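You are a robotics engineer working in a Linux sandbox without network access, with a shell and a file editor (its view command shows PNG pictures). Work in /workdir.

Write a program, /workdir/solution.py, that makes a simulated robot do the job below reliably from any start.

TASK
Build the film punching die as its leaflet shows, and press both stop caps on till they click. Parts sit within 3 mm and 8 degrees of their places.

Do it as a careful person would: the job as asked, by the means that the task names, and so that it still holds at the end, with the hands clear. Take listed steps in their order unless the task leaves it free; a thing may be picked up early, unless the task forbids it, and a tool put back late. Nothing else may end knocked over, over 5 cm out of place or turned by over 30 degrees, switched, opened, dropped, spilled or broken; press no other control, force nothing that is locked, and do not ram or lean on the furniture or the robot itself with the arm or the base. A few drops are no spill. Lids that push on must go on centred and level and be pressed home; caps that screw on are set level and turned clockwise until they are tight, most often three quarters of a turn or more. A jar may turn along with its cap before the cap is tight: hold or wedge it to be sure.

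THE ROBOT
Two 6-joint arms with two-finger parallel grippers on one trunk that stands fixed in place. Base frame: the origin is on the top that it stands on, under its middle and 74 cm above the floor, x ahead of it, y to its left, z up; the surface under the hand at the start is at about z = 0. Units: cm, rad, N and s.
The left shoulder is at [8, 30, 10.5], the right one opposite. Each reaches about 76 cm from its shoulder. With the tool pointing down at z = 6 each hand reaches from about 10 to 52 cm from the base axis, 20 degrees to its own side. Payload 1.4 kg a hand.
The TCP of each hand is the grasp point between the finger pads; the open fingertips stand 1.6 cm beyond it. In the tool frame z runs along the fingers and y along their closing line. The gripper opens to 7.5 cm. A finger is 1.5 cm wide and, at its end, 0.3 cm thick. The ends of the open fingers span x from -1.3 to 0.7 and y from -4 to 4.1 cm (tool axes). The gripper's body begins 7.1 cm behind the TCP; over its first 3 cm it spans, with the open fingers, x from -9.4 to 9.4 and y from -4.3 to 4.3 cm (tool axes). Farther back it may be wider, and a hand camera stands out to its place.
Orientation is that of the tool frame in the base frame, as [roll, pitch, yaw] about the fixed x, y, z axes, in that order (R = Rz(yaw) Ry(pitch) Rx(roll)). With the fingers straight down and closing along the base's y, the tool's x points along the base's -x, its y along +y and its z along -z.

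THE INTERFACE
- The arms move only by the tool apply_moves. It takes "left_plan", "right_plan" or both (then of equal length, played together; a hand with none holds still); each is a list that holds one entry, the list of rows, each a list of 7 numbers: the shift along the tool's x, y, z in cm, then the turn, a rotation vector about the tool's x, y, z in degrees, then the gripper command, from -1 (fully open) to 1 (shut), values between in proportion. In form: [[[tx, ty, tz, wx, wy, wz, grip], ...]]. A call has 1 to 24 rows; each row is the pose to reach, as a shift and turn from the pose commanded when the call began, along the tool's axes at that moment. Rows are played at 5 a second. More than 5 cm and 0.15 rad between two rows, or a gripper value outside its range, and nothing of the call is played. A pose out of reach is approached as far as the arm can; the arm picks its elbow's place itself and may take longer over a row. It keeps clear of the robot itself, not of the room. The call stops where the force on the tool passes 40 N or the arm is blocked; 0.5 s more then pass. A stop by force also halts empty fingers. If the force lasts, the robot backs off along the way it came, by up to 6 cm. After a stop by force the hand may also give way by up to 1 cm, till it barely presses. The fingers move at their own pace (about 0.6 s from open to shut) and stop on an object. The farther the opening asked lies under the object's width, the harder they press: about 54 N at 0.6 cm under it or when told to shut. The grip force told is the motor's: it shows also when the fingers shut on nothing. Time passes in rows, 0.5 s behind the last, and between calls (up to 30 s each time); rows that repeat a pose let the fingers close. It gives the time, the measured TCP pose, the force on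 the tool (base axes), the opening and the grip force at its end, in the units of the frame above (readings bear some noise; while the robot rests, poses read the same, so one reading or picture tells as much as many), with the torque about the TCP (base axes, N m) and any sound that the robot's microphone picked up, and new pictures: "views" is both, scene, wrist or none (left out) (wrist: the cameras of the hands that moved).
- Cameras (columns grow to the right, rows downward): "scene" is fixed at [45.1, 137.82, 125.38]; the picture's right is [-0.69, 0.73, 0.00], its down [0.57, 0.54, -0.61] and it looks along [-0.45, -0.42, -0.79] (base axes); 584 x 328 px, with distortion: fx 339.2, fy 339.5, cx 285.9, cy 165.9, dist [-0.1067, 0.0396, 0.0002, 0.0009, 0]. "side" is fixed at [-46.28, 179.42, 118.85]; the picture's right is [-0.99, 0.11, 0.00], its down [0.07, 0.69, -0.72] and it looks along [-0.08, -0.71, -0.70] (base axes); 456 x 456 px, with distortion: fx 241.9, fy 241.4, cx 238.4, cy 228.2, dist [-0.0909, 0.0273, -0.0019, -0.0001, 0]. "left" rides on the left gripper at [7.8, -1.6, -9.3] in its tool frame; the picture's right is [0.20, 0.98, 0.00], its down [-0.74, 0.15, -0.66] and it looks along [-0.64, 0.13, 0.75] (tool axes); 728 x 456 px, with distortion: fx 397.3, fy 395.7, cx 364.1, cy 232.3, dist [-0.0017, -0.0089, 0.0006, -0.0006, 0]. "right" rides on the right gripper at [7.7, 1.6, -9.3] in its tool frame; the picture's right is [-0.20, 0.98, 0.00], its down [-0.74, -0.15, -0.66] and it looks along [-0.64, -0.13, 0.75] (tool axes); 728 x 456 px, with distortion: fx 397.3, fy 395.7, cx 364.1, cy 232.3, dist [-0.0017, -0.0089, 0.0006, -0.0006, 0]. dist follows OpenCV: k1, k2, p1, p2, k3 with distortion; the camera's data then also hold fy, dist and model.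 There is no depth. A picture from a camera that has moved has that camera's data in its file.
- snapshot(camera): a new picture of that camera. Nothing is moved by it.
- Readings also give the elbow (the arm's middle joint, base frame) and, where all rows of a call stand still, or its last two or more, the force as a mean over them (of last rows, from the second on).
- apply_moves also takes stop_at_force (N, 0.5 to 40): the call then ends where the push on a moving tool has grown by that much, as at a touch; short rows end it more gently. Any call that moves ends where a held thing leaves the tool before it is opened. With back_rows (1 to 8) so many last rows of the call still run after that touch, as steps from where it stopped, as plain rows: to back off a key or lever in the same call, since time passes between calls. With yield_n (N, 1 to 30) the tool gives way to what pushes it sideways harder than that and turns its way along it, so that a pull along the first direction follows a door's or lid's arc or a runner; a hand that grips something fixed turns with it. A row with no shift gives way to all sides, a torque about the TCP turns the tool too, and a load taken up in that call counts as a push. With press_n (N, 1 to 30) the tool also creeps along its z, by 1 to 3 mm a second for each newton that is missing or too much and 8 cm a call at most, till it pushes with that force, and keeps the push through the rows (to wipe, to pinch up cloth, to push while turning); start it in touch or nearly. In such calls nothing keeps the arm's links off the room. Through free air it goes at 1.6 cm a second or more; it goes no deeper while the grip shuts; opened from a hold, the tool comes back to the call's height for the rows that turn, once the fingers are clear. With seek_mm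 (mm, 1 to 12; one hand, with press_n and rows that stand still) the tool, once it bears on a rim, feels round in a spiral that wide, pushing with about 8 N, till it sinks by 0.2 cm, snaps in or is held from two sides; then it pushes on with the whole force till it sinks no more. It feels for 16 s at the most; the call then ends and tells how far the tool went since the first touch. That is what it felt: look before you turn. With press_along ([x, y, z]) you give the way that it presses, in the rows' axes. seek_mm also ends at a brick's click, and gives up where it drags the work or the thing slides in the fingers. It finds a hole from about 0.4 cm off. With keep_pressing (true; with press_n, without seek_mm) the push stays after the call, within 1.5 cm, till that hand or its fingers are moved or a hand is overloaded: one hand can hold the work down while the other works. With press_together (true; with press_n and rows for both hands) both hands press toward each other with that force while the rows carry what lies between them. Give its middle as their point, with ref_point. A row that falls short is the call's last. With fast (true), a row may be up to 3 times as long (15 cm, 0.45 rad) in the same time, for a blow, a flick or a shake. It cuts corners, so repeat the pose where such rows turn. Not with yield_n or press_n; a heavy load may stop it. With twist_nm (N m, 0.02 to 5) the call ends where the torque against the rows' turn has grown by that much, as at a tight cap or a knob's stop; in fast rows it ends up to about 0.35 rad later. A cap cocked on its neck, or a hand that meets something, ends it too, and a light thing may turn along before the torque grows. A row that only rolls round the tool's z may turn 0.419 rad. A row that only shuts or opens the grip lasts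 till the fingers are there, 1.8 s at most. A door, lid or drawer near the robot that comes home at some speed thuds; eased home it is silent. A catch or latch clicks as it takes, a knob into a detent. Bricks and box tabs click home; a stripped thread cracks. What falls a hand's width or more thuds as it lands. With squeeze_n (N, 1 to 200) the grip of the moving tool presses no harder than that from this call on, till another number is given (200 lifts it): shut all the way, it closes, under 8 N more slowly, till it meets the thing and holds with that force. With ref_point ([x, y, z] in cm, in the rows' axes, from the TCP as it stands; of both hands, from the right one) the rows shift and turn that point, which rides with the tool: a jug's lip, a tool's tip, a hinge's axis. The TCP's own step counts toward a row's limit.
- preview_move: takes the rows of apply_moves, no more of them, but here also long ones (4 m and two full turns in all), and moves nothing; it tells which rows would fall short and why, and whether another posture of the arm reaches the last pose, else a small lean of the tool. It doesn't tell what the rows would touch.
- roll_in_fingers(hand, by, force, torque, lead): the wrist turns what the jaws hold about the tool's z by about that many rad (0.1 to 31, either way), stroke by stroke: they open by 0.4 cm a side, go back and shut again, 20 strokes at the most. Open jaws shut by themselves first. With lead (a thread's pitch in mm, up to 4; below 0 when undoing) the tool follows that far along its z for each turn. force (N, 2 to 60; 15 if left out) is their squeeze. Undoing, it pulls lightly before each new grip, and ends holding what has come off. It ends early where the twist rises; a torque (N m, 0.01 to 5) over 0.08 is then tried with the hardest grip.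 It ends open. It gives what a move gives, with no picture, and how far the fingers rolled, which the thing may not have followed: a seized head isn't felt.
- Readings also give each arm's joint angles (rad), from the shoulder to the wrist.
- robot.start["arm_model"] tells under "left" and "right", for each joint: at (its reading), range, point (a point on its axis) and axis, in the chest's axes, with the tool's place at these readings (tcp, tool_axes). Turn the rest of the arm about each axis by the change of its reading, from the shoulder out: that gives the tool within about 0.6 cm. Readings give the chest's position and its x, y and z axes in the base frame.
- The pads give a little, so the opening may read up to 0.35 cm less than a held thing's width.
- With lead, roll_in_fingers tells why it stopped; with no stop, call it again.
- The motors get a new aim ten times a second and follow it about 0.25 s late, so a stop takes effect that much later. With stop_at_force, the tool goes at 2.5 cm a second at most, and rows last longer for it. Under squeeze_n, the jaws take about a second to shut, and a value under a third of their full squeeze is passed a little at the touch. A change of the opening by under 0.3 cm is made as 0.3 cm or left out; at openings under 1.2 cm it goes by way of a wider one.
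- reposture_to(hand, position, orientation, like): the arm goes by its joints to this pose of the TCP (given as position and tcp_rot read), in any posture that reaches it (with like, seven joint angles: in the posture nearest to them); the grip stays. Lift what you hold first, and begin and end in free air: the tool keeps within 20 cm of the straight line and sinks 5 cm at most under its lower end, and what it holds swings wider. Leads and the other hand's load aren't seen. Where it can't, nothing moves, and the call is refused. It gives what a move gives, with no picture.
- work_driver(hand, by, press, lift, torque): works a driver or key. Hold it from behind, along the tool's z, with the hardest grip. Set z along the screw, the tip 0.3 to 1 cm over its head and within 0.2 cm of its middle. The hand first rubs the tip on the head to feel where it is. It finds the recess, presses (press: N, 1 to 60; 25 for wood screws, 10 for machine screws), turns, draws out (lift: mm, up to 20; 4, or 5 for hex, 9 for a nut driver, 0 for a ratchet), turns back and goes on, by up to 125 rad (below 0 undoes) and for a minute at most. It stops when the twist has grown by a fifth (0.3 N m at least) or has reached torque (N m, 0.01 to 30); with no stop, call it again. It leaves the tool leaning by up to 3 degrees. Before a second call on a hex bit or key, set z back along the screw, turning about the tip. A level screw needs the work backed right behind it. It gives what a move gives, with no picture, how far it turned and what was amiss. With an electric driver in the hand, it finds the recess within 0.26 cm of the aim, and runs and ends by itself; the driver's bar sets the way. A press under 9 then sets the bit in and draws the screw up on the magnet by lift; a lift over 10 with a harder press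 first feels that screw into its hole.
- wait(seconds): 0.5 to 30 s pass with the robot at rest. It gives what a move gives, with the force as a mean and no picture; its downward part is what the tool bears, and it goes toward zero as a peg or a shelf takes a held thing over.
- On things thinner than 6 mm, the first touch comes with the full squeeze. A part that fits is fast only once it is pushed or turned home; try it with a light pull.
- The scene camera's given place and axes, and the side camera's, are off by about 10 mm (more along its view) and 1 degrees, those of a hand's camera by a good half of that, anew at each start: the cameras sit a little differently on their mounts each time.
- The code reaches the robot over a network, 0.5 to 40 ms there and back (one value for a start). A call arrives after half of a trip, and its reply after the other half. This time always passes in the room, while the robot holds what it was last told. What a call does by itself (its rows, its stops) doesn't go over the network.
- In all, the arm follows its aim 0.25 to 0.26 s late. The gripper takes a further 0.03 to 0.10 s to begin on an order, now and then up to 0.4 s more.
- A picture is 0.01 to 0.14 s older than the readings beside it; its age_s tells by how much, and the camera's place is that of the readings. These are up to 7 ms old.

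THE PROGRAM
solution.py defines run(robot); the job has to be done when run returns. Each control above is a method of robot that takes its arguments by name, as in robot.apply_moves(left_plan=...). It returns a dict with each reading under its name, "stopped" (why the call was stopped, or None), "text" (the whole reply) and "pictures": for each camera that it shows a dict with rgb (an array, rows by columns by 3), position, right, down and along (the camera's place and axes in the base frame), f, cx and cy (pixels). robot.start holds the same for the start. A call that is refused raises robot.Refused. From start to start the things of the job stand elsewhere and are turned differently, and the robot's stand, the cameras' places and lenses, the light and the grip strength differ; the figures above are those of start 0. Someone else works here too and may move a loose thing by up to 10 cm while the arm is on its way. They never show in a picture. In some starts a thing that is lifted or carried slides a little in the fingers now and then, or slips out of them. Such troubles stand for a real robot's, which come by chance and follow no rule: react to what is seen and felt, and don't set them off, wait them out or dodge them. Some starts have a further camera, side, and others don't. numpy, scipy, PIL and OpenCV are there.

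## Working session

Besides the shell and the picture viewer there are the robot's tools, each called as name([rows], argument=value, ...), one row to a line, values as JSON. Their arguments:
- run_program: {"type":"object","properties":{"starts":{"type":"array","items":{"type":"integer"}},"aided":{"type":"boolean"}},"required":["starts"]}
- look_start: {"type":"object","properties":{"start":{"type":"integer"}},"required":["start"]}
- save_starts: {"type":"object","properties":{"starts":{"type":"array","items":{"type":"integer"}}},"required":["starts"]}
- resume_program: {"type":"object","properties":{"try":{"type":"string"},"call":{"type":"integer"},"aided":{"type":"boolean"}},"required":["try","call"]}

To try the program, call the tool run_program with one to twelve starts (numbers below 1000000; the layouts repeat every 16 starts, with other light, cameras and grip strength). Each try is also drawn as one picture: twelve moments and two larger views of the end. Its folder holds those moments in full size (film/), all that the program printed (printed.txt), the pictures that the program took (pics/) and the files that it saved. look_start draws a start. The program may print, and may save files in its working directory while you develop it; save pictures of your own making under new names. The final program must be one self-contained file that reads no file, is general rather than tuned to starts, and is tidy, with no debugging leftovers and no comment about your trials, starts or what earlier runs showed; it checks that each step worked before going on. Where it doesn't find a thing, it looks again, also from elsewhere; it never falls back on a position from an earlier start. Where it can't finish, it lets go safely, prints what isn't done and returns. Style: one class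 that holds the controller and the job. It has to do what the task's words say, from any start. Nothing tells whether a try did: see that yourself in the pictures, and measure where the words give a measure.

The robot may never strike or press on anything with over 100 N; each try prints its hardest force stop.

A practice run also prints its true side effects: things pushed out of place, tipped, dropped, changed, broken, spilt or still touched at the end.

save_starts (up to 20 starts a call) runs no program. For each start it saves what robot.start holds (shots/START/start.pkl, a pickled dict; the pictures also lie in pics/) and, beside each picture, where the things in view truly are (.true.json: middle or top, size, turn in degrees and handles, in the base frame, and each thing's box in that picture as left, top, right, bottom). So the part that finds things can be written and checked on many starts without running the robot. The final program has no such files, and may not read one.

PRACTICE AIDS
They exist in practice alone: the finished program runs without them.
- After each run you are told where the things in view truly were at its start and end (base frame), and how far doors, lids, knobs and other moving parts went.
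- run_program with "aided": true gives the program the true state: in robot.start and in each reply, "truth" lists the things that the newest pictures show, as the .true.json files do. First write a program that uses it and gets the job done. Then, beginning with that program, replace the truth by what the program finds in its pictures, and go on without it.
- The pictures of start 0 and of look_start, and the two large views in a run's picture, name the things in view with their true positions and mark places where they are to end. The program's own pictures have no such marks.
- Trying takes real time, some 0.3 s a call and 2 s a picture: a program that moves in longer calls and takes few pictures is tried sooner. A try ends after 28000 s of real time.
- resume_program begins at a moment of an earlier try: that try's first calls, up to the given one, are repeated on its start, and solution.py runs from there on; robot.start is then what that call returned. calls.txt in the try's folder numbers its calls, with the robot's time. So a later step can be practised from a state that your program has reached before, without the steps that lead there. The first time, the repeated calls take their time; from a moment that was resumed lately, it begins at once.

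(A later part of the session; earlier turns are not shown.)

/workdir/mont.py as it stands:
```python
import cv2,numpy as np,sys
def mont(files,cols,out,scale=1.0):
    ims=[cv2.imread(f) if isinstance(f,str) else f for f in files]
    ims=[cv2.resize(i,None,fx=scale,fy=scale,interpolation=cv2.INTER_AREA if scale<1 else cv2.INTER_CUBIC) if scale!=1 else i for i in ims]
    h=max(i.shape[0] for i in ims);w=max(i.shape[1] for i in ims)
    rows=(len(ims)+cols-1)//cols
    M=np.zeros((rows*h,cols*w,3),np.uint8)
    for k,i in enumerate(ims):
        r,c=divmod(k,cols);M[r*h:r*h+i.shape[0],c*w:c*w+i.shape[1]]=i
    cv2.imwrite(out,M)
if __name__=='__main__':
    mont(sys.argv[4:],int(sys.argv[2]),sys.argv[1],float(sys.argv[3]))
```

look_start(start=9)

```text
time_s: 0.0
left_position: [39.62, 29.71, 11.71]
left_tcp_rot: [-3.14, -0.016, 3.141]
left_ft_force: [-0.2, -0.2, 0.0]
left_moment: [0.0, 0.02, -0.03]
left_gripper_width: 7.5
left_finger_force: 0.0
left_joint angles: [0.007, 0.438, 0.0, 1.321, 1.396, 1.569, 0.007]
left_elbow: [19.19, 29.9, 34.39]
right_position: [39.75, -29.65, 12.18]
right_tcp_rot: [3.135, -0.023, -3.131]
right_ft_force: [-0.4, 1.2, 0.8]
right_moment: [-0.02, 0.0, 0.01]
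right_gripper_width: 7.5
right_finger_force: 0.0
right_joint angles: [0.007, 0.452, 0.0, 1.285, 1.426, 1.564, -0.003]
right_elbow: [19.48, -29.89, 34.3]
chest position: [0.01, -0.0, 10.49]
chest axes: [[1.0, 0.0, 0.0], [0.0, 1.0, 0.0], [0.0, 0.0, 1.0]]
pictures: runs/003_start9/pics/000_scene.png, runs/003_start9/pics/000_right.png, runs/003_start9/pics/000_left.png, runs/003_start9/pics/000_side.png
```

```bash
cd /workdir; cat > kin.py <<'E'
import numpy as np, pickle
from scipy.spatial.transform import Rotation as Rot
from scipy.optimize import least_squares
def Rm(rpy): return Rot.from_euler('xyz',rpy).as_matrix()
def rv(w): return Rot.from_rotvec(w).as_matrix()
def logR(R): return Rot.from_matrix(R).as_rotvec()
def T(R=np.eye(3),p=(0,0,0)):
    M=np.eye(4);M[:3,:3]=R;M[:3,3]=p;return M
def inv(M): return T(M[:3,:3].T,-M[:3,:3].T@M[:3,3])
def down(yaw=0,pitch=0):
    return Rot.from_euler('z',yaw,degrees=True).as_matrix()@Rot.from_euler('y',-pitch,degrees=True).as_matrix()@np.diag([-1.,1,-1])
IDX=[0,1,3,4,5,6]
def skew(a): return np.array([[0,-a[2],a[1]],[a[2],0,-a[0]],[-a[1],a[0],0]])
class Arm:
    def __init__(s,start,hand):
        m=start['arm_model'][hand]; c=np.array(start['chest position'])
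        s.q0=np.array(m['at'])[IDX]; s.rng=np.array(m['range'])[IDX]
        s.pt=np.array(m['point'])[IDX]+c; s.ax=np.array(m['axis'])[IDX]; s.ax/=np.linalg.norm(s.ax,axis=1)[:,None]
        s.K=[skew(a) for a in s.ax]
        s.T0=T(Rot.from_matrix(np.array(m['tool_axes']).T).as_matrix(),np.array(m['tcp'])+c)
        pc=start['pictures'][hand]
        s.cam=inv(tool(start,hand))@campose(pc)
    def fk(s,q,jac=False):
        M=np.eye(4);P=[];A=[]
        for i in range(6):
            P.append(M[:3,:3]@s.pt[i]+M[:3,3]);A.append(M[:3,:3]@s.ax[i])
            d=q[i]-s.q0[i];K=s.K[i];R=np.eye(3)+np.sin(d)*K+(1-np.cos(d))*K@K
            M=M@T(R,s.pt[i]-R@s.pt[i])
        M=M@s.T0
        if not jac: return M
        P=np.array(P);A=np.array(A)
        return M,np.vstack([np.cross(A,M[:3,3]-P).T,A.T]),P
    def ik(s,G,q=None):
        if q is None:
            q=s.q0.copy(); a=np.arctan2(G[1,3]-s.pt[0][1],G[0,3]-s.pt[0][0]); q[0]=a*s.ax[0][2]
        q=np.array(q,float);W=np.array([1,1,1,20,20,20.])
        for it in range(60):
            M,J,_=s.fk(q,True)
            e=np.r_[G[:3,3]-M[:3,3],logR(G[:3,:3]@M[:3,:3].T)]*W
            if np.linalg.norm(e)<1e-3: break
            J=J*W[:,None]
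            dq=np.linalg.solve(J.T@J+1.0*np.eye(6),J.T@e); dq*=min(1,0.4/np.abs(dq).max())
            q=np.clip(q+dq,s.rng[:,0],s.rng[:,1])
        return q,np.linalg.norm(e)
    def margin(s,q): return np.minimum(q-s.rng[:,0],s.rng[:,1]-q).min()
def tool(r,h): return T(Rm(r[h+'_tcp_rot']),r[h+'_position'])
def joints(r,h): return np.array(r[h+'_joint angles'])[IDX]
def campose(pc): return T(Rot.from_matrix(np.array([pc['right'],pc['down'],pc['along']]).T).as_matrix(),pc['position'])
def load(p): return pickle.load(open(p,'rb'))
E
python3 - <<'E'
from kin import *
np.set_printoptions(precision=3,suppress=True,linewidth=150)
s=load('shots/0/start.pkl');A=Arm(s,'left')
print(A.cam)
for r in load('runs/002_start0/log.pkl'):
    D=inv(tool(r,'left'))@A.fk(joints(r,'left')); C=inv(tool(r,'left'))@campose(r['pictures']['left'])
    print(D[:3,3],np.degrees(logR(D[:3,:3])),C[:3,3])
# reach map
for z in (1.5,6,10,12,14,16):
    print(z,[ (r,round(A.margin(q),2) if e<.01 else None) for r in (8,12,16,20,25,30,35,40,45,48,50,52,55,58) for q,e in [A.ik(T(down(),(6+r,30,z)))]])
for k in range(16):
    s=load(f'shots/{k}/start.pkl')
    print(k,Arm(s,'left').cam[:3,3],Arm(s,'left').cam[:3,2],Arm(s,'right').cam[:3,3],[s['pictures']['left'][a] for a in('f','fy','cx','cy','dist')],s['pictures']['left']['rgb'].shape,s['pictures']['right']['f'])
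E
```

```text
[[ 0.202 -0.738 -0.644  7.74 ]
 [ 0.979  0.151  0.134 -1.524]
 [-0.002 -0.657  0.753 -9.342]
 [ 0.     0.     0.     1.   ]]
[-0.035 -0.045  0.001] [ 0.07  -0.02   0.036] [ 7.723 -1.489 -9.368]
[-0.021 -0.01   0.024] [-0.017 -0.019 -0.02 ] [ 7.732 -1.466 -9.37 ]
[ 0.009 -0.046  0.043] [-0.006  0.085  0.015] [ 7.71  -1.49  -9.344]
[-0.012 -0.034  0.002] [ 0.115  0.051 -0.035] [ 7.709 -1.483 -9.382]
[-0.061 -0.045 -0.01 ] [ 0.15  -0.069  0.022] [ 7.72  -1.461 -9.368]
[0.024 0.015 0.053] [-0.122  0.112 -0.065] [ 7.712 -1.506 -9.355]
[-0.029  0.022  0.013] [-0.023  0.056  0.041] [ 7.724 -1.497 -9.39 ]
[-0.028 -0.001  0.06 ] [ 0.024  0.026 -0.079] [ 7.811 -1.505 -9.346]
[-0.045 -0.013 -0.017] [-0.022 -0.086 -0.046] [ 7.685 -1.514 -9.358]
[-0.002 -0.005  0.041] [0.011 0.102 0.033] [ 7.748 -1.509 -9.327]
1.5 [(8, np.float64(0.39)), (12, np.float64(0.5)), (16, np.float64(0.63)), (20, np.float64(0.67)), (25, np.float64(0.65)), (30, np.float64(0.6)), (35, np.float64(0.52)), (40, np.float64(0.39)), (45, np.float64(0.18)), (48, None), (50, None), (52, None), (55, None), (58, None)]
6 [(8, np.float64(0.3)), (12, np.float64(0.39)), (16, np.float64(0.45)), (20, np.float64(0.48)), (25, np.float64(0.47)), (30, np.float64(0.43)), (35, np.float64(0.35)), (40, np.float64(0.23)), (45, None), (48, None), (50, None), (52, None), (55, None), (58, None)]
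10 [(8, np.float64(0.14)), (12, np.float64(0.23)), (16, np.float64(0.28)), (20, np.float64(0.31)), (25, np.float64(0.32)), (30, np.float64(0.28)), (35, np.float64(0.2)), (40, np.float64(0.06)), (45, None), (48, None), (50, None), (52, None), (55, None), (58, None)]
12 [(8, np.float64(0.06)), (12, np.float64(0.15)), (16, np.float64(0.2)), (20, np.float64(0.23)), (25, np.float64(0.24)), (30, np.float64(0.2)), (35, np.float64(0.12)), (40, None), (45, None), (48, None), (50, None), (52, None), (55, None), (58, None)]
14 [(8, None), (12, np.float64(0.07)), (16, np.float64(0.13)), (20, np.float64(0.15)), (25, np.float64(0.16)), (30, np.float64(0.12)), (35, np.float64(0.03)), (40, None), (45, None), (48, None), (50, None), (52, None), (55, None), (58, None)]
16 [(8, None), (12, None), (16, np.float64(0.05)), (20, np.float64(0.08)), (25, np.float64(0.08)), (30, np.float64(0.04)), (35, None), (40, None), (45, None), (48, None), (50, None), (52, None), (55, None), (58, None)]
0 [ 7.74  -1.524 -9.342] [-0.644  0.134  0.753] [ 7.762  1.615 -9.262] [397.3, 395.7, 364.1, 232.3, array([-0.002, -0.009,  0.001, -0.001,  0.   ])] (456, 728, 3) 397.3
1 [ 7.83  -1.659 -9.345] [-0.643  0.135  0.754] [ 7.709  1.583 -9.245] [397.3, 395.7, 364.1, 232.3, array([-0.002, -0.009,  0.001, -0.001,  0.   ])] (456, 728, 3) 397.3
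2 [ 7.812 -1.445 -9.344] [-0.643  0.134  0.754] [ 7.771  1.641 -9.24 ] [397.3, 395.7, 364.1, 232.3, array([-0.002, -0.009,  0.001, -0.001,  0.   ])] (456, 728, 3) 397.3
3 [ 7.882 -1.686 -9.408] [-0.643  0.135  0.754] [ 7.733  1.572 -9.22 ] [397.3, 395.7, 364.1, 232.3, array([-0.002, -0.009,  0.001, -0.001,  0.   ])] (456, 728, 3) 397.3
4 [ 7.773 -1.758 -9.366] [-0.643  0.135  0.754] [ 7.761  1.561 -9.216] [397.3, 395.7, 364.1, 232.3, array([-0.002, -0.009,  0.001, -0.001,  0.   ])] (456, 728, 3) 397.3
5 [ 7.322 -1.404 -8.949] [-0.643  0.134  0.754] [ 7.751  1.644 -9.23 ] [397.3, 395.7, 364.1, 232.3, array([-0.002, -0.009,  0.001, -0.001,  0.   ])] (456, 728, 3) 397.3
6 [ 7.848 -1.529 -9.364] [-0.644  0.135  0.753] [ 7.785  1.611 -9.225] [397.3, 395.7, 364.1, 232.3, array([-0.002, -0.009,  0.001, -0.001,  0.   ])] (456, 728, 3) 397.3
7 [ 7.801 -1.535 -9.36 ] [-0.643  0.135  0.754] [ 7.77   1.65  -9.236] [397.3, 395.7, 364.1, 232.3, array([-0.002, -0.009,  0.001, -0.001,  0.   ])] (456, 728, 3) 397.3
8 [ 7.774 -1.716 -9.373] [-0.641  0.134  0.755] [ 7.749  1.585 -9.276] [397.3, 395.7, 364.1, 232.3, array([-0.002, -0.009,  0.001, -0.001,  0.   ])] (456, 728, 3) 397.3
9 [ 7.73  -1.769 -9.395] [-0.644  0.133  0.754] [ 7.729  1.581 -9.234] [397.3, 395.7, 364.1, 232.3, array([-0.002, -0.009,  0.001, -0.001,  0.   ])] (456, 728, 3) 397.3
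10 [ 7.923 -1.641 -9.371] [-0.642  0.134  0.755] [ 7.774  1.559 -9.225] [397.3, 395.7, 364.1, 232.3, array([-0.002, -0.009,  0.001, -0.001,  0.   ])] (456, 728, 3) 397.3
11 [ 7.867 -1.641 -9.394] [-0.643  0.132  0.755] [ 7.762  1.566 -9.237] [397.3, 395.7, 364.1, 232.3, array([-0.002, -0.009,  0.001, -0.001,  0.   ])] (456, 728, 3) 397.3
12 [ 7.687 -1.736 -9.379] [-0.641  0.133  0.756] [ 7.719  1.591 -9.229] [397.3, 395.7, 364.1, 232.3, array([-0.002, -0.009,  0.001, -0.001,  0.   ])] (456, 728, 3) 397.3
13 [ 7.869 -1.704 -9.39 ] [-0.643  0.134  0.754] [ 7.749  1.561 -9.224] [397.3, 395.7, 364.1, 232.3, array([-0.002, -0.009,  0.001, -0.001,  0.   ])] (456, 728, 3) 397.3
14 [ 7.861 -1.619 -9.361] [-0.643  0.134  0.754] [ 7.784  1.585 -9.235] [397.3, 395.7, 364.1, 232.3, array([-0.002, -0.009,  0.001, -0.001,  0.   ])] (456, 728, 3) 397.3
15 [ 7.821 -1.557 -9.356] [-0.644  0.133  0.754] [ 7.825  1.609 -9.258] [397.3, 395.7, 364.1, 232.3, array([-0.002, -0.009,  0.001, -0.001,  0.   ])] (456, 728, 3) 397.3
```

```bash
cd /workdir; python3 - <<'E'
from kin import *
from scipy.optimize import minimize
np.set_printoptions(precision=2,suppress=True,linewidth=150)
s=load('shots/0/start.pkl');A=Arm(s,'left')
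ray=np.array([0,(130-232)/397,1]);ray/=np.linalg.norm(ray)
for tilt in (5,15,25):
  for r in (5,15,25,35,45):
    best=None
    for sg in (-1,1):
        def f(q):
            C=A.fk(q)@A.cam; d=C[:3,:3]@ray; hit=C[:3,3]-d*C[2,3]/d[2]
            return -C[2,3]+0.5*np.sum((hit[:2]-[6+r,30])**2)+0.5*max(0,np.degrees(np.arccos(-d[2]))-tilt)**2
        q0=A.q0.copy();q0[5]=sg*1.5;q0[4]+=0.3*sg
        o=minimize(f,q0,bounds=A.rng+[.08,-.08])
        if best is None or o.fun<best.fun: best=o
    q=best.x;M=A.fk(q);C=M@A.cam
    print(tilt,r,q,'cam',C[:3,3],'tcp',M[:3,3],'z',M[:3,2])
E
```

```text
5 5 [-0.4  -0.2   2.3   1.46  1.48  0.03] cam [10.78 29.25 20.78] tcp [13.34 31.34  9.01] z [-0.34 -0.24 -0.91]
5 15 [-0.82 -0.56  2.28  1.46  1.19  1.24] cam [23.1  28.02 25.56] tcp [20.8  31.16 13.97] z [ 0.25 -0.27 -0.93]
5 25 [-0.51 -0.59  1.92  1.46  1.18  1.98] cam [28.79 28.45 36.72] tcp [27.27 30.39 24.74] z [ 0.47 -0.18 -0.87]
5 35 [-0.41 -0.19  1.52  1.46  1.14  1.98] cam [37.29 29.88 41.03] tcp [36.14 31.62 28.99] z [ 0.45 -0.25 -0.86]
5 45 [-0.32  0.19  1.14  1.46  1.14  1.98] cam [46.65 30.16 41.18] tcp [45.73 32.02 29.13] z [ 0.43 -0.29 -0.85]
15 5 [-0.4  -0.2   2.3   1.46  1.48  0.03] cam [10.78 29.25 20.78] tcp [13.34 31.34  9.01] z [-0.34 -0.24 -0.91]
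15 15 [-0.32 -0.87  2.25  1.46  1.42  1.98] cam [23.38 23.55 27.42] tcp [20.69 27.96 16.34] z [ 0.33 -0.05 -0.94]
15 25 [-0.37 -0.78  1.95  1.46  1.26  1.98] cam [24.   23.8  37.62] tcp [24.14 27.42 25.94] z [ 0.55 -0.12 -0.83]
15 35 [-0.47 -0.47  1.64  1.46  1.11  1.98] cam [29.71 27.77 44.23] tcp [30.48 29.97 32.23] z [ 0.6  -0.2  -0.78]
15 45 [-0.41 -0.1   1.27  1.46  1.07  1.98] cam [38.03 29.98 47.22] tcp [39.05 31.76 35.16] z [ 0.59 -0.27 -0.76]
25 5 [-0.4  -0.2   2.3   1.46  1.48  0.03] cam [10.78 29.25 20.78] tcp [13.34 31.34  9.01] z [-0.34 -0.24 -0.91]
25 15 [-0.32 -0.87  2.25  1.46  1.42  1.98] cam [23.38 23.55 27.42] tcp [20.69 27.96 16.34] z [ 0.33 -0.05 -0.94]
25 25 [-0.37 -0.78  1.95  1.46  1.26  1.98] cam [24.   23.8  37.62] tcp [24.14 27.42 25.94] z [ 0.55 -0.12 -0.83]
25 35 [-0.42 -0.64  1.7   1.46  1.14  1.98] cam [25.   24.58 44.83] tcp [26.93 27.66 33.15] z [ 0.66 -0.16 -0.73]
25 45 [-0.47 -0.44  1.44  1.46  1.03  1.98] cam [28.16 26.97 50.1 ] tcp [31.06 29.34 38.46] z [ 0.71 -0.21 -0.67]
```

```bash
cd /workdir; cat > dev.py <<'E'
from kin import *
import pickle
class Dev:
    def __init__(s,robot):
        s.robot=robot; s.r=robot.start; s.start=robot.start
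        s.arm={h:Arm(robot.start,h) for h in('left','right')}
        s.cmd={h:tool(s.r,h) for h in s.arm}; s.g={h:-1 for h in s.arm}
        s.log=[]
    def rec(s,r,**k):
        r=dict(r); r.update(k); r['cmd']={h:s.cmd[h].copy() for h in s.cmd}; s.r=r; s.log.append(r); 
        extra=[l for l in r['text'].split('\n') if not l.startswith(('left_','right_','chest','time_s','left joints','right joints'))]
        if extra: print('NOTE',len(s.log),extra)
        return r
    def play(s,paths,views='none',tag=None,**kw):
        n=max(len(p) for p in paths.values())
        paths={h:list(p)+[p[-1]]*(n-len(p)) for h,p in paths.items()}
        for a in range(0,n,24):
            plans={}
            for h,p in paths.items():
                I=inv(s.cmd[h]); rows=[]
                for M in p[a:a+24]:
                    D=I@M; rows.append([float(v) for v in D[:3,3]]+[float(v) for v in np.degrees(logR(D[:3,:3]))]+[float(s.g[h])])
                plans[h+'_plan']=[rows]; s.cmd[h]=p[a:a+24][-1]
            r=s.robot.apply_moves(**plans,views=views if a+24>=n else 'none',**kw)
            r=s.rec(r,tag=tag)
        return r
    def jpath(s,h,q):
        A=s.arm[h]; q0,_=A.ik(s.cmd[h],joints(s.r,h))
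        for n in range(1,200):
            P=[s.cmd[h]]+[A.fk(q0+(q-q0)*k/n) for k in range(1,n+1)]
            D=[inv(a)@b for a,b in zip(P,P[1:])]
            if all(np.linalg.norm(d[:3,3])<4.5 and np.linalg.norm(logR(d[:3,:3]))<0.14 for d in D): return P[1:]
    def lpath(s,h,G,step=4.0):
        M=s.cmd[h]; w=logR(M[:3,:3].T@G[:3,:3]); d=G[:3,3]-M[:3,3]
        n=int(max(np.linalg.norm(d)/step,np.linalg.norm(w)/0.13))+1
        return [T(M[:3,:3]@rv(w*k/n),M[:3,3]+d*k/n) for k in range(1,n+1)]
    def jmove(s,qs,hold=1,**kw):
        P={h:s.jpath(h,np.array(q,float)) for h,q in qs.items()}
        return s.play({h:p+p[-1:]*hold for h,p in P.items()},**kw)
    def move(s,h,G,hold=1,step=4.0,**kw):
        p=s.lpath(h,G,step); return s.play({h:p+p[-1:]*hold},**kw)
    def save(s): pickle.dump({'start':s.start,'log':s.log},open('log.pkl','wb'))
E
cat > solution.py <<'E'
import sys; sys.path.insert(0,'/workdir')
from dev import *
def run(robot):
    d=Dev(robot); d.g={'left':1,'right':1}
    q=np.array([-0.41,-0.3,1.62,1.44,1.14,1.9])
    d.jmove({'left':[0,-0.3,1.62,1.44,1.57,0],'right':[0,-0.3,1.62,1.44,1.57,0]})
    for a in (-1.0,-0.3,0.4,1.1):
        d.jmove({'left':q+[a,0,0,0,0,0]},views='wrist',hold=3)
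    d.jmove({'left':q})
    for a in (0.4,1.1):
        d.jmove({'right':q+[a,0,0,0,0,0]},views='wrist',hold=3)
    d.save()
E
```

```text
(no output)
```

run_program(starts=[9], aided=true)

```text
start 9: the program ran to its end; ended at 24 s after 9 calls; force stops 0; side effects: none; picture: runs/004_start9/film.png
truly, at the start (base frame, cm): black die plate middle [34.0, 23.4, 0.5], turned -74.0 degrees; brass guide plate middle [18.0, 19.4, 0.4], turned 128.0 degrees; red top plate middle [41.8, 2.8, 0.6], turned -72.0 degrees; window punch middle [38.5, -12.8, 1.7], turned -53.0 degrees; yellow die spring middle [15.6, 5.8, 1.9], turned -165.0 degrees; yellow die spring middle [17.5, -18.1, 1.9], turned 105.0 degrees; black stop cap middle [33.2, 2.6, 0.9], turned -24.0 degrees; black stop cap middle [37.1, -20.7, 0.9], turned -35.0 degrees; cracked screen middle [25.5, -39.5, 1.6], turned -87.0 degrees; red plug middle [34.0, 46.3, 0.6], turned 180.0 degrees; blue plug middle [29.9, 44.3, 0.6], turned -180.0 degrees; black plug middle [25.8, 45.5, 0.6], turned 180.0 degrees; yellow plug middle [21.7, 43.5, 0.6], turned 180.0 degrees; green plug middle [17.6, 44.8, 0.6], turned 180.0 degrees; punching die leaflet middle [59.2, -3.8, 13.3], turned -91.0 degrees; black front bezel middle [28.0, -59.0, 3.8], turned -90.0 degrees
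truly, at the end (base frame, cm): black die plate middle [34.0, 23.4, 0.5], turned -74.0 degrees; brass guide plate middle [18.0, 19.4, 0.4], turned 128.0 degrees; red top plate middle [41.8, 2.8, 0.6], turned -72.0 degrees; window punch middle [38.5, -12.8, 1.7], turned -53.0 degrees; square punch middle [21.2, -0.6, 1.7], turned -113.0 degrees; pilot punch middle [18.2, -12.1, 1.7], turned -93.0 degrees; yellow die spring middle [15.6, 5.8, 1.9], turned -165.0 degrees; yellow die spring middle [17.5, -18.1, 1.9], turned 105.0 degrees; black stop cap middle [33.2, 2.6, 0.9], turned -24.0 degrees; black stop cap middle [37.1, -20.7, 0.9], turned -35.0 degrees; blue plug middle [29.9, 44.3, 0.6], turned -180.0 degrees; red plug middle [34.0, 46.3, 0.6], turned 180.0 degrees; black plug middle [25.8, 45.5, 0.6], turned 180.0 degrees; yellow plug middle [21.7, 43.5, 0.6], turned 180.0 degrees; green plug middle [17.6, 44.8, 0.6], turned 180.0 degrees; cracked screen middle [25.5, -39.5, 1.6], turned -87.0 degrees
```

```bash
cd /workdir; cat runs/004_start9/printed.txt; ls runs/004_start9/pics/*.png; python3 mont.py v/a.png 2 1.2 $(ls runs/004_start9/pics/*.png | grep -v 000_)
```

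```text
runs/004_start9/pics/000_left.png
runs/004_start9/pics/000_right.png
runs/004_start9/pics/000_scene.png
runs/004_start9/pics/000_side.png
runs/004_start9/pics/004_left.png
runs/004_start9/pics/005_left.png
runs/004_start9/pics/006_left.png
runs/004_start9/pics/008_left.png
runs/004_start9/pics/010_right.png
runs/004_start9/pics/012_right.png
```

View /workdir/v/a.png

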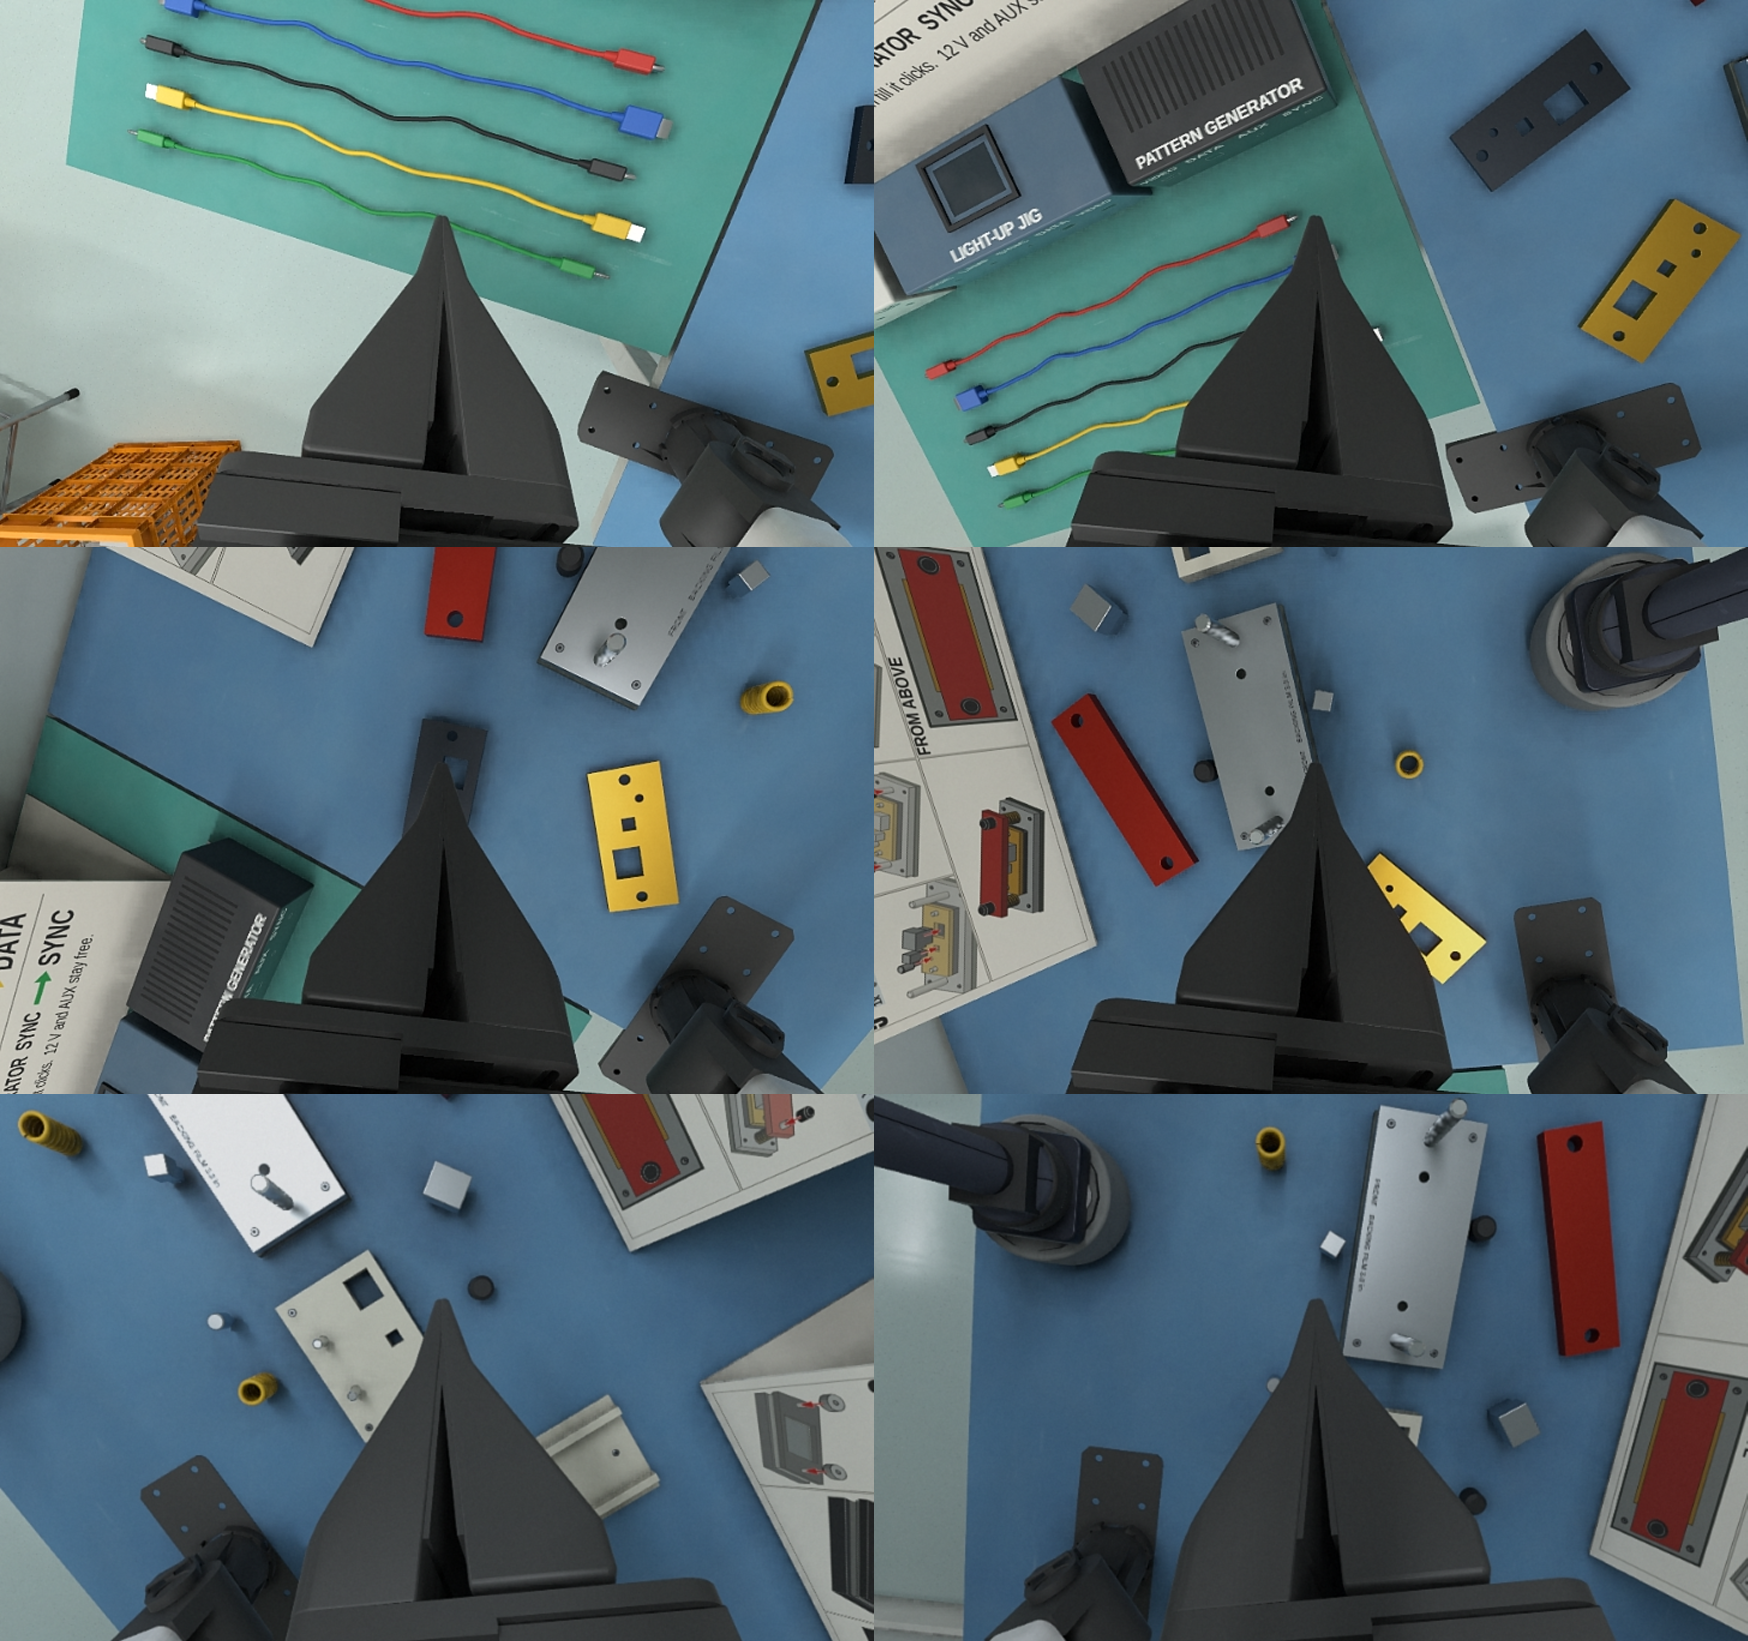

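```bash
cd /workdir; cat > solution.py <<'E'
import sys; sys.path.insert(0,'/workdir')
from dev import *
def run(robot):
    d=Dev(robot); d.g={'left':1,'right':1}
    q=np.array([-0.41,-0.3,1.62,1.44,1.14,1.9])
    d.jmove({'left':[0,-0.3,1.62,1.44,1.57,0],'right':[0,-0.3,1.62,1.44,1.57,0]})
    for h,o,angs in (('left','right',(-1.0,-0.5,0.05,0.6,1.1)),('right','left',(-0.3,0.3,0.8,1.25))):
        for a in angs:
            d.jmove({h:q+[a,0,0,0,0,0]},views='wrist',hold=3,tag='survey')
        d.jmove({h:[0,-0.3,1.62,1.44,1.57,0]})
    ly=[t for r in [robot.start]+d.log if 'truth' in r for t in r['truth'] if t['name']=='punching die leaflet'][0]['centre'][1]
    h='left'
    for dy in (10,-10):
        d.move(h,T(down(0,62),(44,ly+dy,33)),views='wrist',hold=3,tag='leaflet')
    d.save()
E
```

```text
(no output)
```

run_program(starts=[0,1,2,3,4,5,6,7], aided=true)

```text
start 0: the program ran to its end; ended at 38 s after 15 calls; force stops 0; side effects: none; picture: runs/005_start0/film.png
truly, at the start (base frame, cm): black die plate middle [34.2, 64.0, 0.5], turned 168.0 degrees; brass guide plate middle [10.4, 52.2, 0.4], turned 57.0 degrees; red top plate middle [40.8, 29.3, 0.6], turned 58.0 degrees; window punch middle [40.3, 52.3, 1.7], turned 51.0 degrees; yellow die spring middle [13.7, 26.8, 1.9], turned -72.0 degrees; yellow die spring middle [18.9, 9.0, 1.9], turned 141.0 degrees; black stop cap middle [48.5, 12.4, 0.9], turned 107.0 degrees; black stop cap middle [39.5, 10.8, 0.9], turned -126.0 degrees; scrap tray middle [31.5, -39.0, 1.1], turned -90.0 degrees; black front bezel middle [28.0, -19.0, 3.8], turned -90.0 degrees; new screen middle [28.0, -19.0, 2.6], turned -90.0 degrees; display leaflet middle [58.9, -19.0, 13.3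], turned -90.0 degrees; punching die leaflet middle [61.6, 36.2, 13.3], turned -88.0 degrees; cracked screen middle [25.5, 0.5, 1.6], turned -87.0 degrees
truly, at the end (base frame, cm): black die plate middle [34.2, 64.0, 0.5], turned 168.0 degrees; brass guide plate middle [10.4, 52.2, 0.4], turned 57.0 degrees; red top plate middle [40.8, 29.3, 0.6], turned 58.0 degrees; window punch middle [40.3, 52.3, 1.7], turned 51.0 degrees; yellow die spring middle [13.7, 26.8, 1.9], turned -72.0 degrees; yellow die spring middle [18.9, 9.0, 1.9], turned 141.0 degrees; black stop cap middle [48.5, 12.4, 0.9], turned 107.0 degrees; black front bezel middle [28.0, -19.0, 3.8], turned -90.0 degrees; new screen middle [28.0, -19.0, 2.6], turned -90.0 degrees; panel back case middle [28.0, -19.0, 2.9], turned -90.0 degrees; scrap tray middle [31.5, -39.0, 1.1], turned -90.0 degrees; punching die leaflet middle [61.6, 36.2, 13.3], turned -88.0 degrees; display leaflet middle [58.9, -19.0, 13.3], turned -90.0 degrees; cracked screen middle [25.5, 0.5, 1.6], turned -87.0 degrees

start 1: the program ran to its end; ended at 37 s after 15 calls; force stops 0; side effects: none; picture: runs/005_start1/film.png
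truly, at the start (base frame, cm): black die plate middle [35.2, 36.0, 0.5], turned 3.0 degrees; brass guide plate middle [12.7, 6.4, 0.4], turned -174.0 degrees; red top plate middle [41.1, 12.6, 0.6], turned 70.0 degrees; window punch middle [25.7, 27.8, 1.7], turned 27.0 degrees; square punch middle [16.4, -5.9, 1.7], turned 11.0 degrees; yellow die spring middle [36.4, -3.6, 1.9], turned 118.0 degrees; yellow die spring middle [36.2, -14.5, 1.9], turned 96.0 degrees; black stop cap middle [41.9, -2.4, 0.9], turned -146.0 degrees; black stop cap middle [14.8, -13.5, 0.9], turned -162.0 degrees; cracked screen middle [25.5, -29.5, 1.6], turned -87.0 degrees; silver thumb nut middle [28.0, -43.4, 4.9], turned -90.0 degrees; black front bezel middle [28.0, -49.0, 3.8], turned -90.0 degrees; clear cover window middle [28.0, -49.0, 3.2], turned -90.0 degrees; new screen middle [28.0, -49.0, 2.6], turned -90.0 degrees; panel back case middle [28.0, -49.0, 2.9], turned -90.0 degrees; display leaflet middle [58.9, -49.0, 13.3], turned -90.0 degrees
truly, at the end (base frame, cm): black die plate middle [35.2, 36.0, 0.5], turned 3.0 degrees; brass guide plate middle [12.7, 6.4, 0.4], turned -174.0 degrees; red top plate middle [41.1, 12.6, 0.6], turned 70.0 degrees; window punch middle [25.7, 27.8, 1.7], turned 27.0 degrees; square punch middle [16.4, -5.9, 1.7], turned 11.0 degrees; yellow die spring middle [36.4, -3.6, 1.9], turned 118.0 degrees; yellow die spring middle [36.2, -14.5, 1.9], turned 96.0 degrees; black stop cap middle [41.9, -2.4, 0.9], turned -146.0 degrees; black stop cap middle [14.8, -13.5, 0.9], turned -162.0 degrees; cracked screen middle [25.5, -29.5, 1.6], turned -87.0 degrees; silver thumb nut middle [28.0, -43.4, 4.9], turned -90.0 degrees; black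 front bezel middle [28.0, -49.0, 3.8], turned -90.0 degrees; clear cover window middle [28.0, -49.0, 3.2], turned -90.0 degrees; new screen middle [28.0, -49.0, 2.6], turned -90.0 degrees; panel back case middle [28.0, -49.0, 2.9], turned -90.0 degrees; punching die leaflet middle [60.2, 3.4, 13.3], turned -83.0 degrees
NOTE 15 ["left hand out of reach, approached as far as the arm can: row 6 (row 6: the arm can't take that pose from this posture; short by 3.4 cm and 0.0 rad)"]

start 2: the program ran to its end; ended at 37 s after 15 calls; force stops 0; side effects: none; picture: runs/005_start2/film.png
truly, at the start (base frame, cm): black die plate middle [36.4, 55.6, 0.5], turned 81.0 degrees; brass guide plate middle [15.8, 46.7, 0.4], turned 17.0 degrees; red top plate middle [38.5, 33.1, 0.6], turned -88.0 degrees; window punch middle [38.3, 19.4, 1.7], turned -102.0 degrees; square punch middle [14.9, 28.3, 1.7], turned -124.0 degrees; yellow die spring middle [43.6, 2.2, 1.9], turned -87.0 degrees; yellow die spring middle [48.3, 23.4, 1.9], turned -82.0 degrees; black stop cap middle [16.6, 10.4, 0.9], turned 55.0 degrees; black stop cap middle [42.9, 20.6, 0.9], turned -64.0 degrees; black front bezel middle [28.0, -29.0, 3.8], turned -90.0 degrees; silver thumb nut middle [28.0, -23.4, 4.9], turned -90.0 degrees; display leaflet middle [58.9, -29.0, 13.3], turned -90.0 degrees; punching die leaflet middle [62.2, 37.5, 13.3], turned -90.0 degrees; scrap tray middle [31.5, -49.0, 1.1], turned -90.0 degrees; cracked screen middle [25.5, -9.5, 1.6], turned -87.0 degrees
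truly, at the end (base frame, cm): black die plate middle [36.4, 55.6, 0.5], turned 81.0 degrees; brass guide plate middle [15.8, 46.7, 0.4], turned 17.0 degrees; red top plate middle [38.5, 33.1, 0.6], turned -88.0 degrees; window punch middle [38.3, 19.4, 1.7], turned -102.0 degrees; square punch middle [14.9, 28.3, 1.7], turned -124.0 degrees; yellow die spring middle [43.6, 2.2, 1.9], turned -87.0 degrees; yellow die spring middle [48.3, 23.4, 1.9], turned -82.0 degrees; black stop cap middle [16.6, 10.4, 0.9], turned 55.0 degrees; black stop cap middle [42.9, 20.6, 0.9], turned -64.0 degrees; silver thumb nut middle [28.0, -34.6, 4.9], turned -90.0 degrees; silver thumb nut middle [28.0, -23.4, 4.9], turned -90.0 degrees; black front bezel middle [28.0, -29.0, 3.8], turned -90.0 degrees; new screen middle [28.0, -29.0, 2.6], turned -90.0 degrees; cracked screen middle [25.5, -9.5, 1.6], turned -87.0 degrees; scrap tray middle [31.5, -49.0, 1.1], turned -90.0 degrees; punching die leaflet middle [62.2, 37.5, 13.3], turned -90.0 degrees

start 3: the program ran to its end; ended at 37 s after 15 calls; force stops 0; side effects: none; picture: runs/005_start3/film.png
truly, at the start (base frame, cm): black die plate middle [13.2, 2.3, 0.5], turned 140.0 degrees; brass guide plate middle [34.0, 29.7, 0.4], turned 168.0 degrees; red top plate middle [38.5, 11.0, 0.6], turned -90.0 degrees; window punch middle [15.1, 24.4, 1.7], turned -78.0 degrees; yellow die spring middle [46.5, -1.5, 1.9], turned 104.0 degrees; yellow die spring middle [19.6, -16.4, 1.9], turned -93.0 degrees; black stop cap middle [47.7, 15.7, 0.9], turned -6.0 degrees; cracked screen middle [25.5, -29.5, 1.6], turned -87.0 degrees; silver thumb nut middle [28.0, -43.4, 4.9], turned -90.0 degrees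; black front bezel middle [28.0, -49.0, 3.8], turned -90.0 degrees; new screen middle [28.0, -49.0, 2.6], turned -90.0 degrees; panel back case middle [28.0, -49.0, 2.9], turned -90.0 degrees; punching die leaflet middle [62.3, 17.1, 13.3], turned -90.0 degrees; display leaflet middle [58.9, -49.0, 13.3], turned -90.0 degrees; silver thumb nut middle [28.0, -54.6, 4.9], turned -90.0 degrees; scrap tray middle [31.5, -69.0, 1.1], turned -90.0 degrees
truly, at the end (base frame, cm): black die plate middle [13.2, 2.3, 0.5], turned 140.0 degrees; brass guide plate middle [34.0, 29.7, 0.4], turned 168.0 degrees; red top plate middle [38.5, 11.0, 0.6], turned -90.0 degrees; window punch middle [15.1, 24.4, 1.7], turned -78.0 degrees; square punch middle [41.9, -5.3, 1.7], turned 127.0 degrees; yellow die spring middle [46.5, -1.5, 1.9], turned 104.0 degrees; yellow die spring middle [19.6, -16.4, 1.9], turned -93.0 degrees; cracked screen middle [25.5, -29.5, 1.6], turned -87.0 degrees; silver thumb nut middle [28.0, -43.4, 4.9], turned -90.0 degrees; black front bezel middle [28.0, -49.0, 3.8], turned -90.0 degrees; clear cover window middle [28.0, -49.0, 3.2], turned -90.0 degrees; new screen middle [28.0, -49.0, 2.6], turned -90.0 degrees; panel back case middle [28.0, -49.0, 2.9], turned -90.0 degrees; silver thumb nut middle [28.0, -54.6, 4.9], turned -90.0 degrees; punching die leaflet middle [62.3, 17.1, 13.3], turned -90.0 degrees; display leaflet middle [58.9, -49.0, 13.3], turned -90.0 degrees

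start 4: the program ran to its end; ended at 37 s after 15 calls; force stops 0; side effects: none; picture: runs/005_start4/film.png
truly, at the start (base frame, cm): black die plate middle [37.5, 20.1, 0.5], turned -155.0 degrees; brass guide plate middle [10.2, 5.5, 0.4], turned 75.0 degrees; red top plate middle [38.0, -0.1, 0.6], turned -87.0 degrees; window punch middle [44.0, -20.5, 1.7], turned 136.0 degrees; square punch middle [17.7, -2.9, 1.7], turned -13.0 degrees; yellow die spring middle [45.6, 12.1, 1.9], turned 103.0 degrees; yellow die spring middle [44.6, -2.8, 1.9], turned -173.0 degrees; black stop cap middle [39.8, -14.5, 0.9], turned -137.0 degrees; black stop cap middle [11.2, -16.3, 0.9], turned -41.0 degrees; cracked screen middle [25.5, -39.5, 1.6], turned -87.0 degrees; red plug middle [34.0, 46.3, 0.6], turned 180.0 degrees; blue plug middle [29.9, 44.3, 0.6], turned -180.0 degrees; black plug middle [25.8, 45.5, 0.6], turned 180.0 degrees; yellow plug middle [21.7, 43.5, 0.6], turned 180.0 degrees; silver thumb nut middle [28.0, -53.4, 4.9], turned -90.0 degrees; punching die leaflet middle [58.3, 6.6, 13.3], turned -90.0 degrees
truly, at the end (base frame, cm): black die plate middle [37.5, 20.1, 0.5], turned -155.0 degrees; brass guide plate middle [10.2, 5.5, 0.4], turned 75.0 degrees; red top plate middle [38.0, -0.1, 0.6], turned -87.0 degrees; window punch middle [44.0, -20.5, 1.7], turned 136.0 degrees; square punch middle [17.7, -2.9, 1.7], turned -13.0 degrees; yellow die spring middle [45.6, 12.1, 1.9], turned 103.0 degrees; yellow die spring middle [44.6, -2.8, 1.9], turned -173.0 degrees; black stop cap middle [39.8, -14.5, 0.9], turned -137.0 degrees; black stop cap middle [11.2, -16.3, 0.9], turned -41.0 degrees; cracked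 screen middle [25.5, -39.5, 1.6], turned -87.0 degrees; punching die leaflet middle [58.3, 6.6, 13.3], turned -90.0 degrees; silver thumb nut middle [28.0, -53.4, 4.9], turned -90.0 degrees; black front bezel middle [28.0, -59.0, 3.8], turned -90.0 degrees; clear cover window middle [28.0, -59.0, 3.2], turned -90.0 degrees; new screen middle [28.0, -59.0, 2.6], turned -90.0 degrees; panel back case middle [28.0, -59.0, 2.9], turned -90.0 degrees
NOTE 15 ["left hand out of reach, approached as far as the arm can: row 6 (row 6: the arm can't take that pose from this posture; short by 0.5 cm and 0.0 rad)"]

start 5: the program ran to its end; ended at 38 s after 15 calls; force stops 0; side effects: none; picture: runs/005_start5/film.png
truly, at the start (base frame, cm): black die plate middle [26.0, 60.5, 0.5], turned 130.0 degrees; brass guide plate middle [13.0, 45.6, 0.4], turned -73.0 degrees; red top plate middle [38.7, 54.0, 0.6], turned -91.0 degrees; window punch middle [39.0, 26.0, 1.7], turned 60.0 degrees; yellow die spring middle [49.0, 12.4, 1.9], turned 126.0 degrees; black stop cap middle [39.5, 40.1, 0.9], turned 122.0 degrees; scrap tray middle [31.5, -39.0, 1.1], turned -90.0 degrees; black front bezel middle [28.0, -19.0, 3.8], turned -90.0 degrees; display leaflet middle [58.9, -19.0, 13.3], turned -90.0 degrees; punching die leaflet middle [59.2, 42.2, 13.3], turned -82.0 degrees; cracked screen middle [25.5, 0.5, 1.6], turned -87.0 degrees
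truly, at the end (base frame, cm): black die plate middle [26.0, 60.5, 0.5], turned 130.0 degrees; brass guide plate middle [13.0, 45.6, 0.4], turned -73.0 degrees; red top plate middle [38.7, 54.0, 0.6], turned -91.0 degrees; window punch middle [39.0, 26.0, 1.7], turned 60.0 degrees; black front bezel middle [28.0, -19.0, 3.8], turned -90.0 degrees; scrap tray middle [31.5, -39.0, 1.1], turned -90.0 degrees; punching die leaflet middle [59.2, 42.2, 13.3], turned -82.0 degrees; display leaflet middle [58.9, -19.0, 13.3], turned -90.0 degrees

start 6: the program ran to its end; ended at 37 s after 15 calls; force stops 0; side effects: none; picture: runs/005_start6/film.png
truly, at the start (base frame, cm): black die plate middle [38.8, 36.4, 0.5], turned 89.0 degrees; brass guide plate middle [21.8, 41.4, 0.4], turned 65.0 degrees; red top plate middle [41.8, 12.4, 0.6], turned -75.0 degrees; window punch middle [10.3, 1.1, 1.7], turned 43.0 degrees; square punch middle [52.6, -1.3, 1.7], turned -123.0 degrees; yellow die spring middle [33.7, 9.8, 1.9], turned 46.0 degrees; yellow die spring middle [5.9, 13.2, 1.9], turned 15.0 degrees; black stop cap middle [38.0, 25.1, 0.9], turned 64.0 degrees; black stop cap middle [47.1, -7.3, 0.9], turned -12.0 degrees; silver thumb nut middle [28.0, -33.4, 4.9], turned -90.0 degrees; black front bezel middle [28.0, -39.0, 3.8], turned -90.0 degrees; cracked screen middle [25.5, -19.5, 1.6], turned -87.0 degrees; punching die leaflet middle [60.1, 24.2, 13.3], turned -96.0 degrees; display leaflet middle [58.9, -39.0, 13.3], turned -90.0 degrees; scrap tray middle [31.5, -59.0, 1.1], turned -90.0 degrees; yellow plug middle [21.7, 63.5, 0.6], turned 180.0 degrees
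truly, at the end (base frame, cm): black die plate middle [38.8, 36.4, 0.5], turned 89.0 degrees; brass guide plate middle [21.8, 41.4, 0.4], turned 65.0 degrees; red top plate middle [41.8, 12.4, 0.6], turned -75.0 degrees; window punch middle [10.3, 1.1, 1.7], turned 43.0 degrees; square punch middle [52.6, -1.3, 1.7], turned -123.0 degrees; yellow die spring middle [33.7, 9.8, 1.9], turned 46.0 degrees; yellow die spring middle [5.9, 13.2, 1.9], turned 15.0 degrees; black stop cap middle [38.0, 25.1, 0.9], turned 64.0 degrees; black stop cap middle [47.1, -7.3, 0.9], turned -12.0 degrees; silver thumb nut middle [28.0, -33.4, 4.9], turned -90.0 degrees; black front bezel middle [28.0, -39.0, 3.8], turned -90.0 degrees; silver thumb nut middle [28.0, -44.6, 4.9], turned -90.0 degrees; cracked screen middle [25.5, -19.5, 1.6], turned -87.0 degrees; punching die leaflet middle [60.1, 24.2, 13.3], turned -96.0 degrees; display leaflet middle [58.9, -39.0, 13.3], turned -90.0 degrees; scrap tray middle [31.5, -59.0, 1.1], turned -90.0 degrees

start 7: the program ran to its end; ended at 37 s after 15 calls; force stops 0; side effects: none; picture: runs/005_start7/film.png
truly, at the start (base frame, cm): black die plate middle [32.2, 23.4, 0.5], turned 108.0 degrees; brass guide plate middle [17.6, 21.3, 0.4], turned 164.0 degrees; red top plate middle [42.7, 3.4, 0.6], turned -80.0 degrees; window punch middle [40.2, -17.8, 1.7], turned -163.0 degrees; pilot punch middle [47.0, -12.9, 1.7], turned 24.0 degrees; yellow die spring middle [14.1, -1.9, 1.9], turned 38.0 degrees; yellow die spring middle [20.6, -11.8, 1.9], turned 4.0 degrees; black stop cap middle [51.0, -22.3, 0.9], turned 17.0 degrees; cracked screen middle [25.5, -39.5, 1.6], turned -87.0 degrees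; red plug middle [34.0, 46.3, 0.6], turned 180.0 degrees; blue plug middle [29.9, 44.3, 0.6], turned -180.0 degrees; silver thumb nut middle [28.0, -53.4, 4.9], turned -90.0 degrees; punching die leaflet middle [61.3, 9.6, 13.3], turned -88.0 degrees; black front bezel middle [28.0, -59.0, 3.8], turned -90.0 degrees; new screen middle [28.0, -59.0, 2.6], turned -90.0 degrees; panel back case middle [28.0, -59.0, 2.9], turned -90.0 degrees
truly, at the end (base frame, cm): black die plate middle [32.2, 23.4, 0.5], turned 108.0 degrees; brass guide plate middle [17.6, 21.3, 0.4], turned 164.0 degrees; red top plate middle [42.7, 3.4, 0.6], turned -80.0 degrees; window punch middle [40.2, -17.8, 1.7], turned -163.0 degrees; square punch middle [54.6, -19.9, 1.7], turned 85.0 degrees; pilot punch middle [47.0, -12.9, 1.7], turned 24.0 degrees; yellow die spring middle [14.1, -1.9, 1.9], turned 38.0 degrees; yellow die spring middle [20.6, -11.8, 1.9], turned 4.0 degrees; black stop cap middle [51.0, -22.3, 0.9], turned 17.0 degrees; cracked screen middle [25.5, -39.5, 1.6], turned -87.0 degrees; silver thumb nut middle [28.0, -53.4, 4.9], turned -90.0 degrees; punching die leaflet middle [61.3, 9.6, 13.3], turned -88.0 degrees; black front bezel middle [28.0, -59.0, 3.8], turned -90.0 degrees; new screen middle [28.0, -59.0, 2.6], turned -90.0 degrees; panel back case middle [28.0, -59.0, 2.9], turned -90.0 degrees; silver thumb nut middle [28.0, -64.6, 4.9], turned -90.0 degrees
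```

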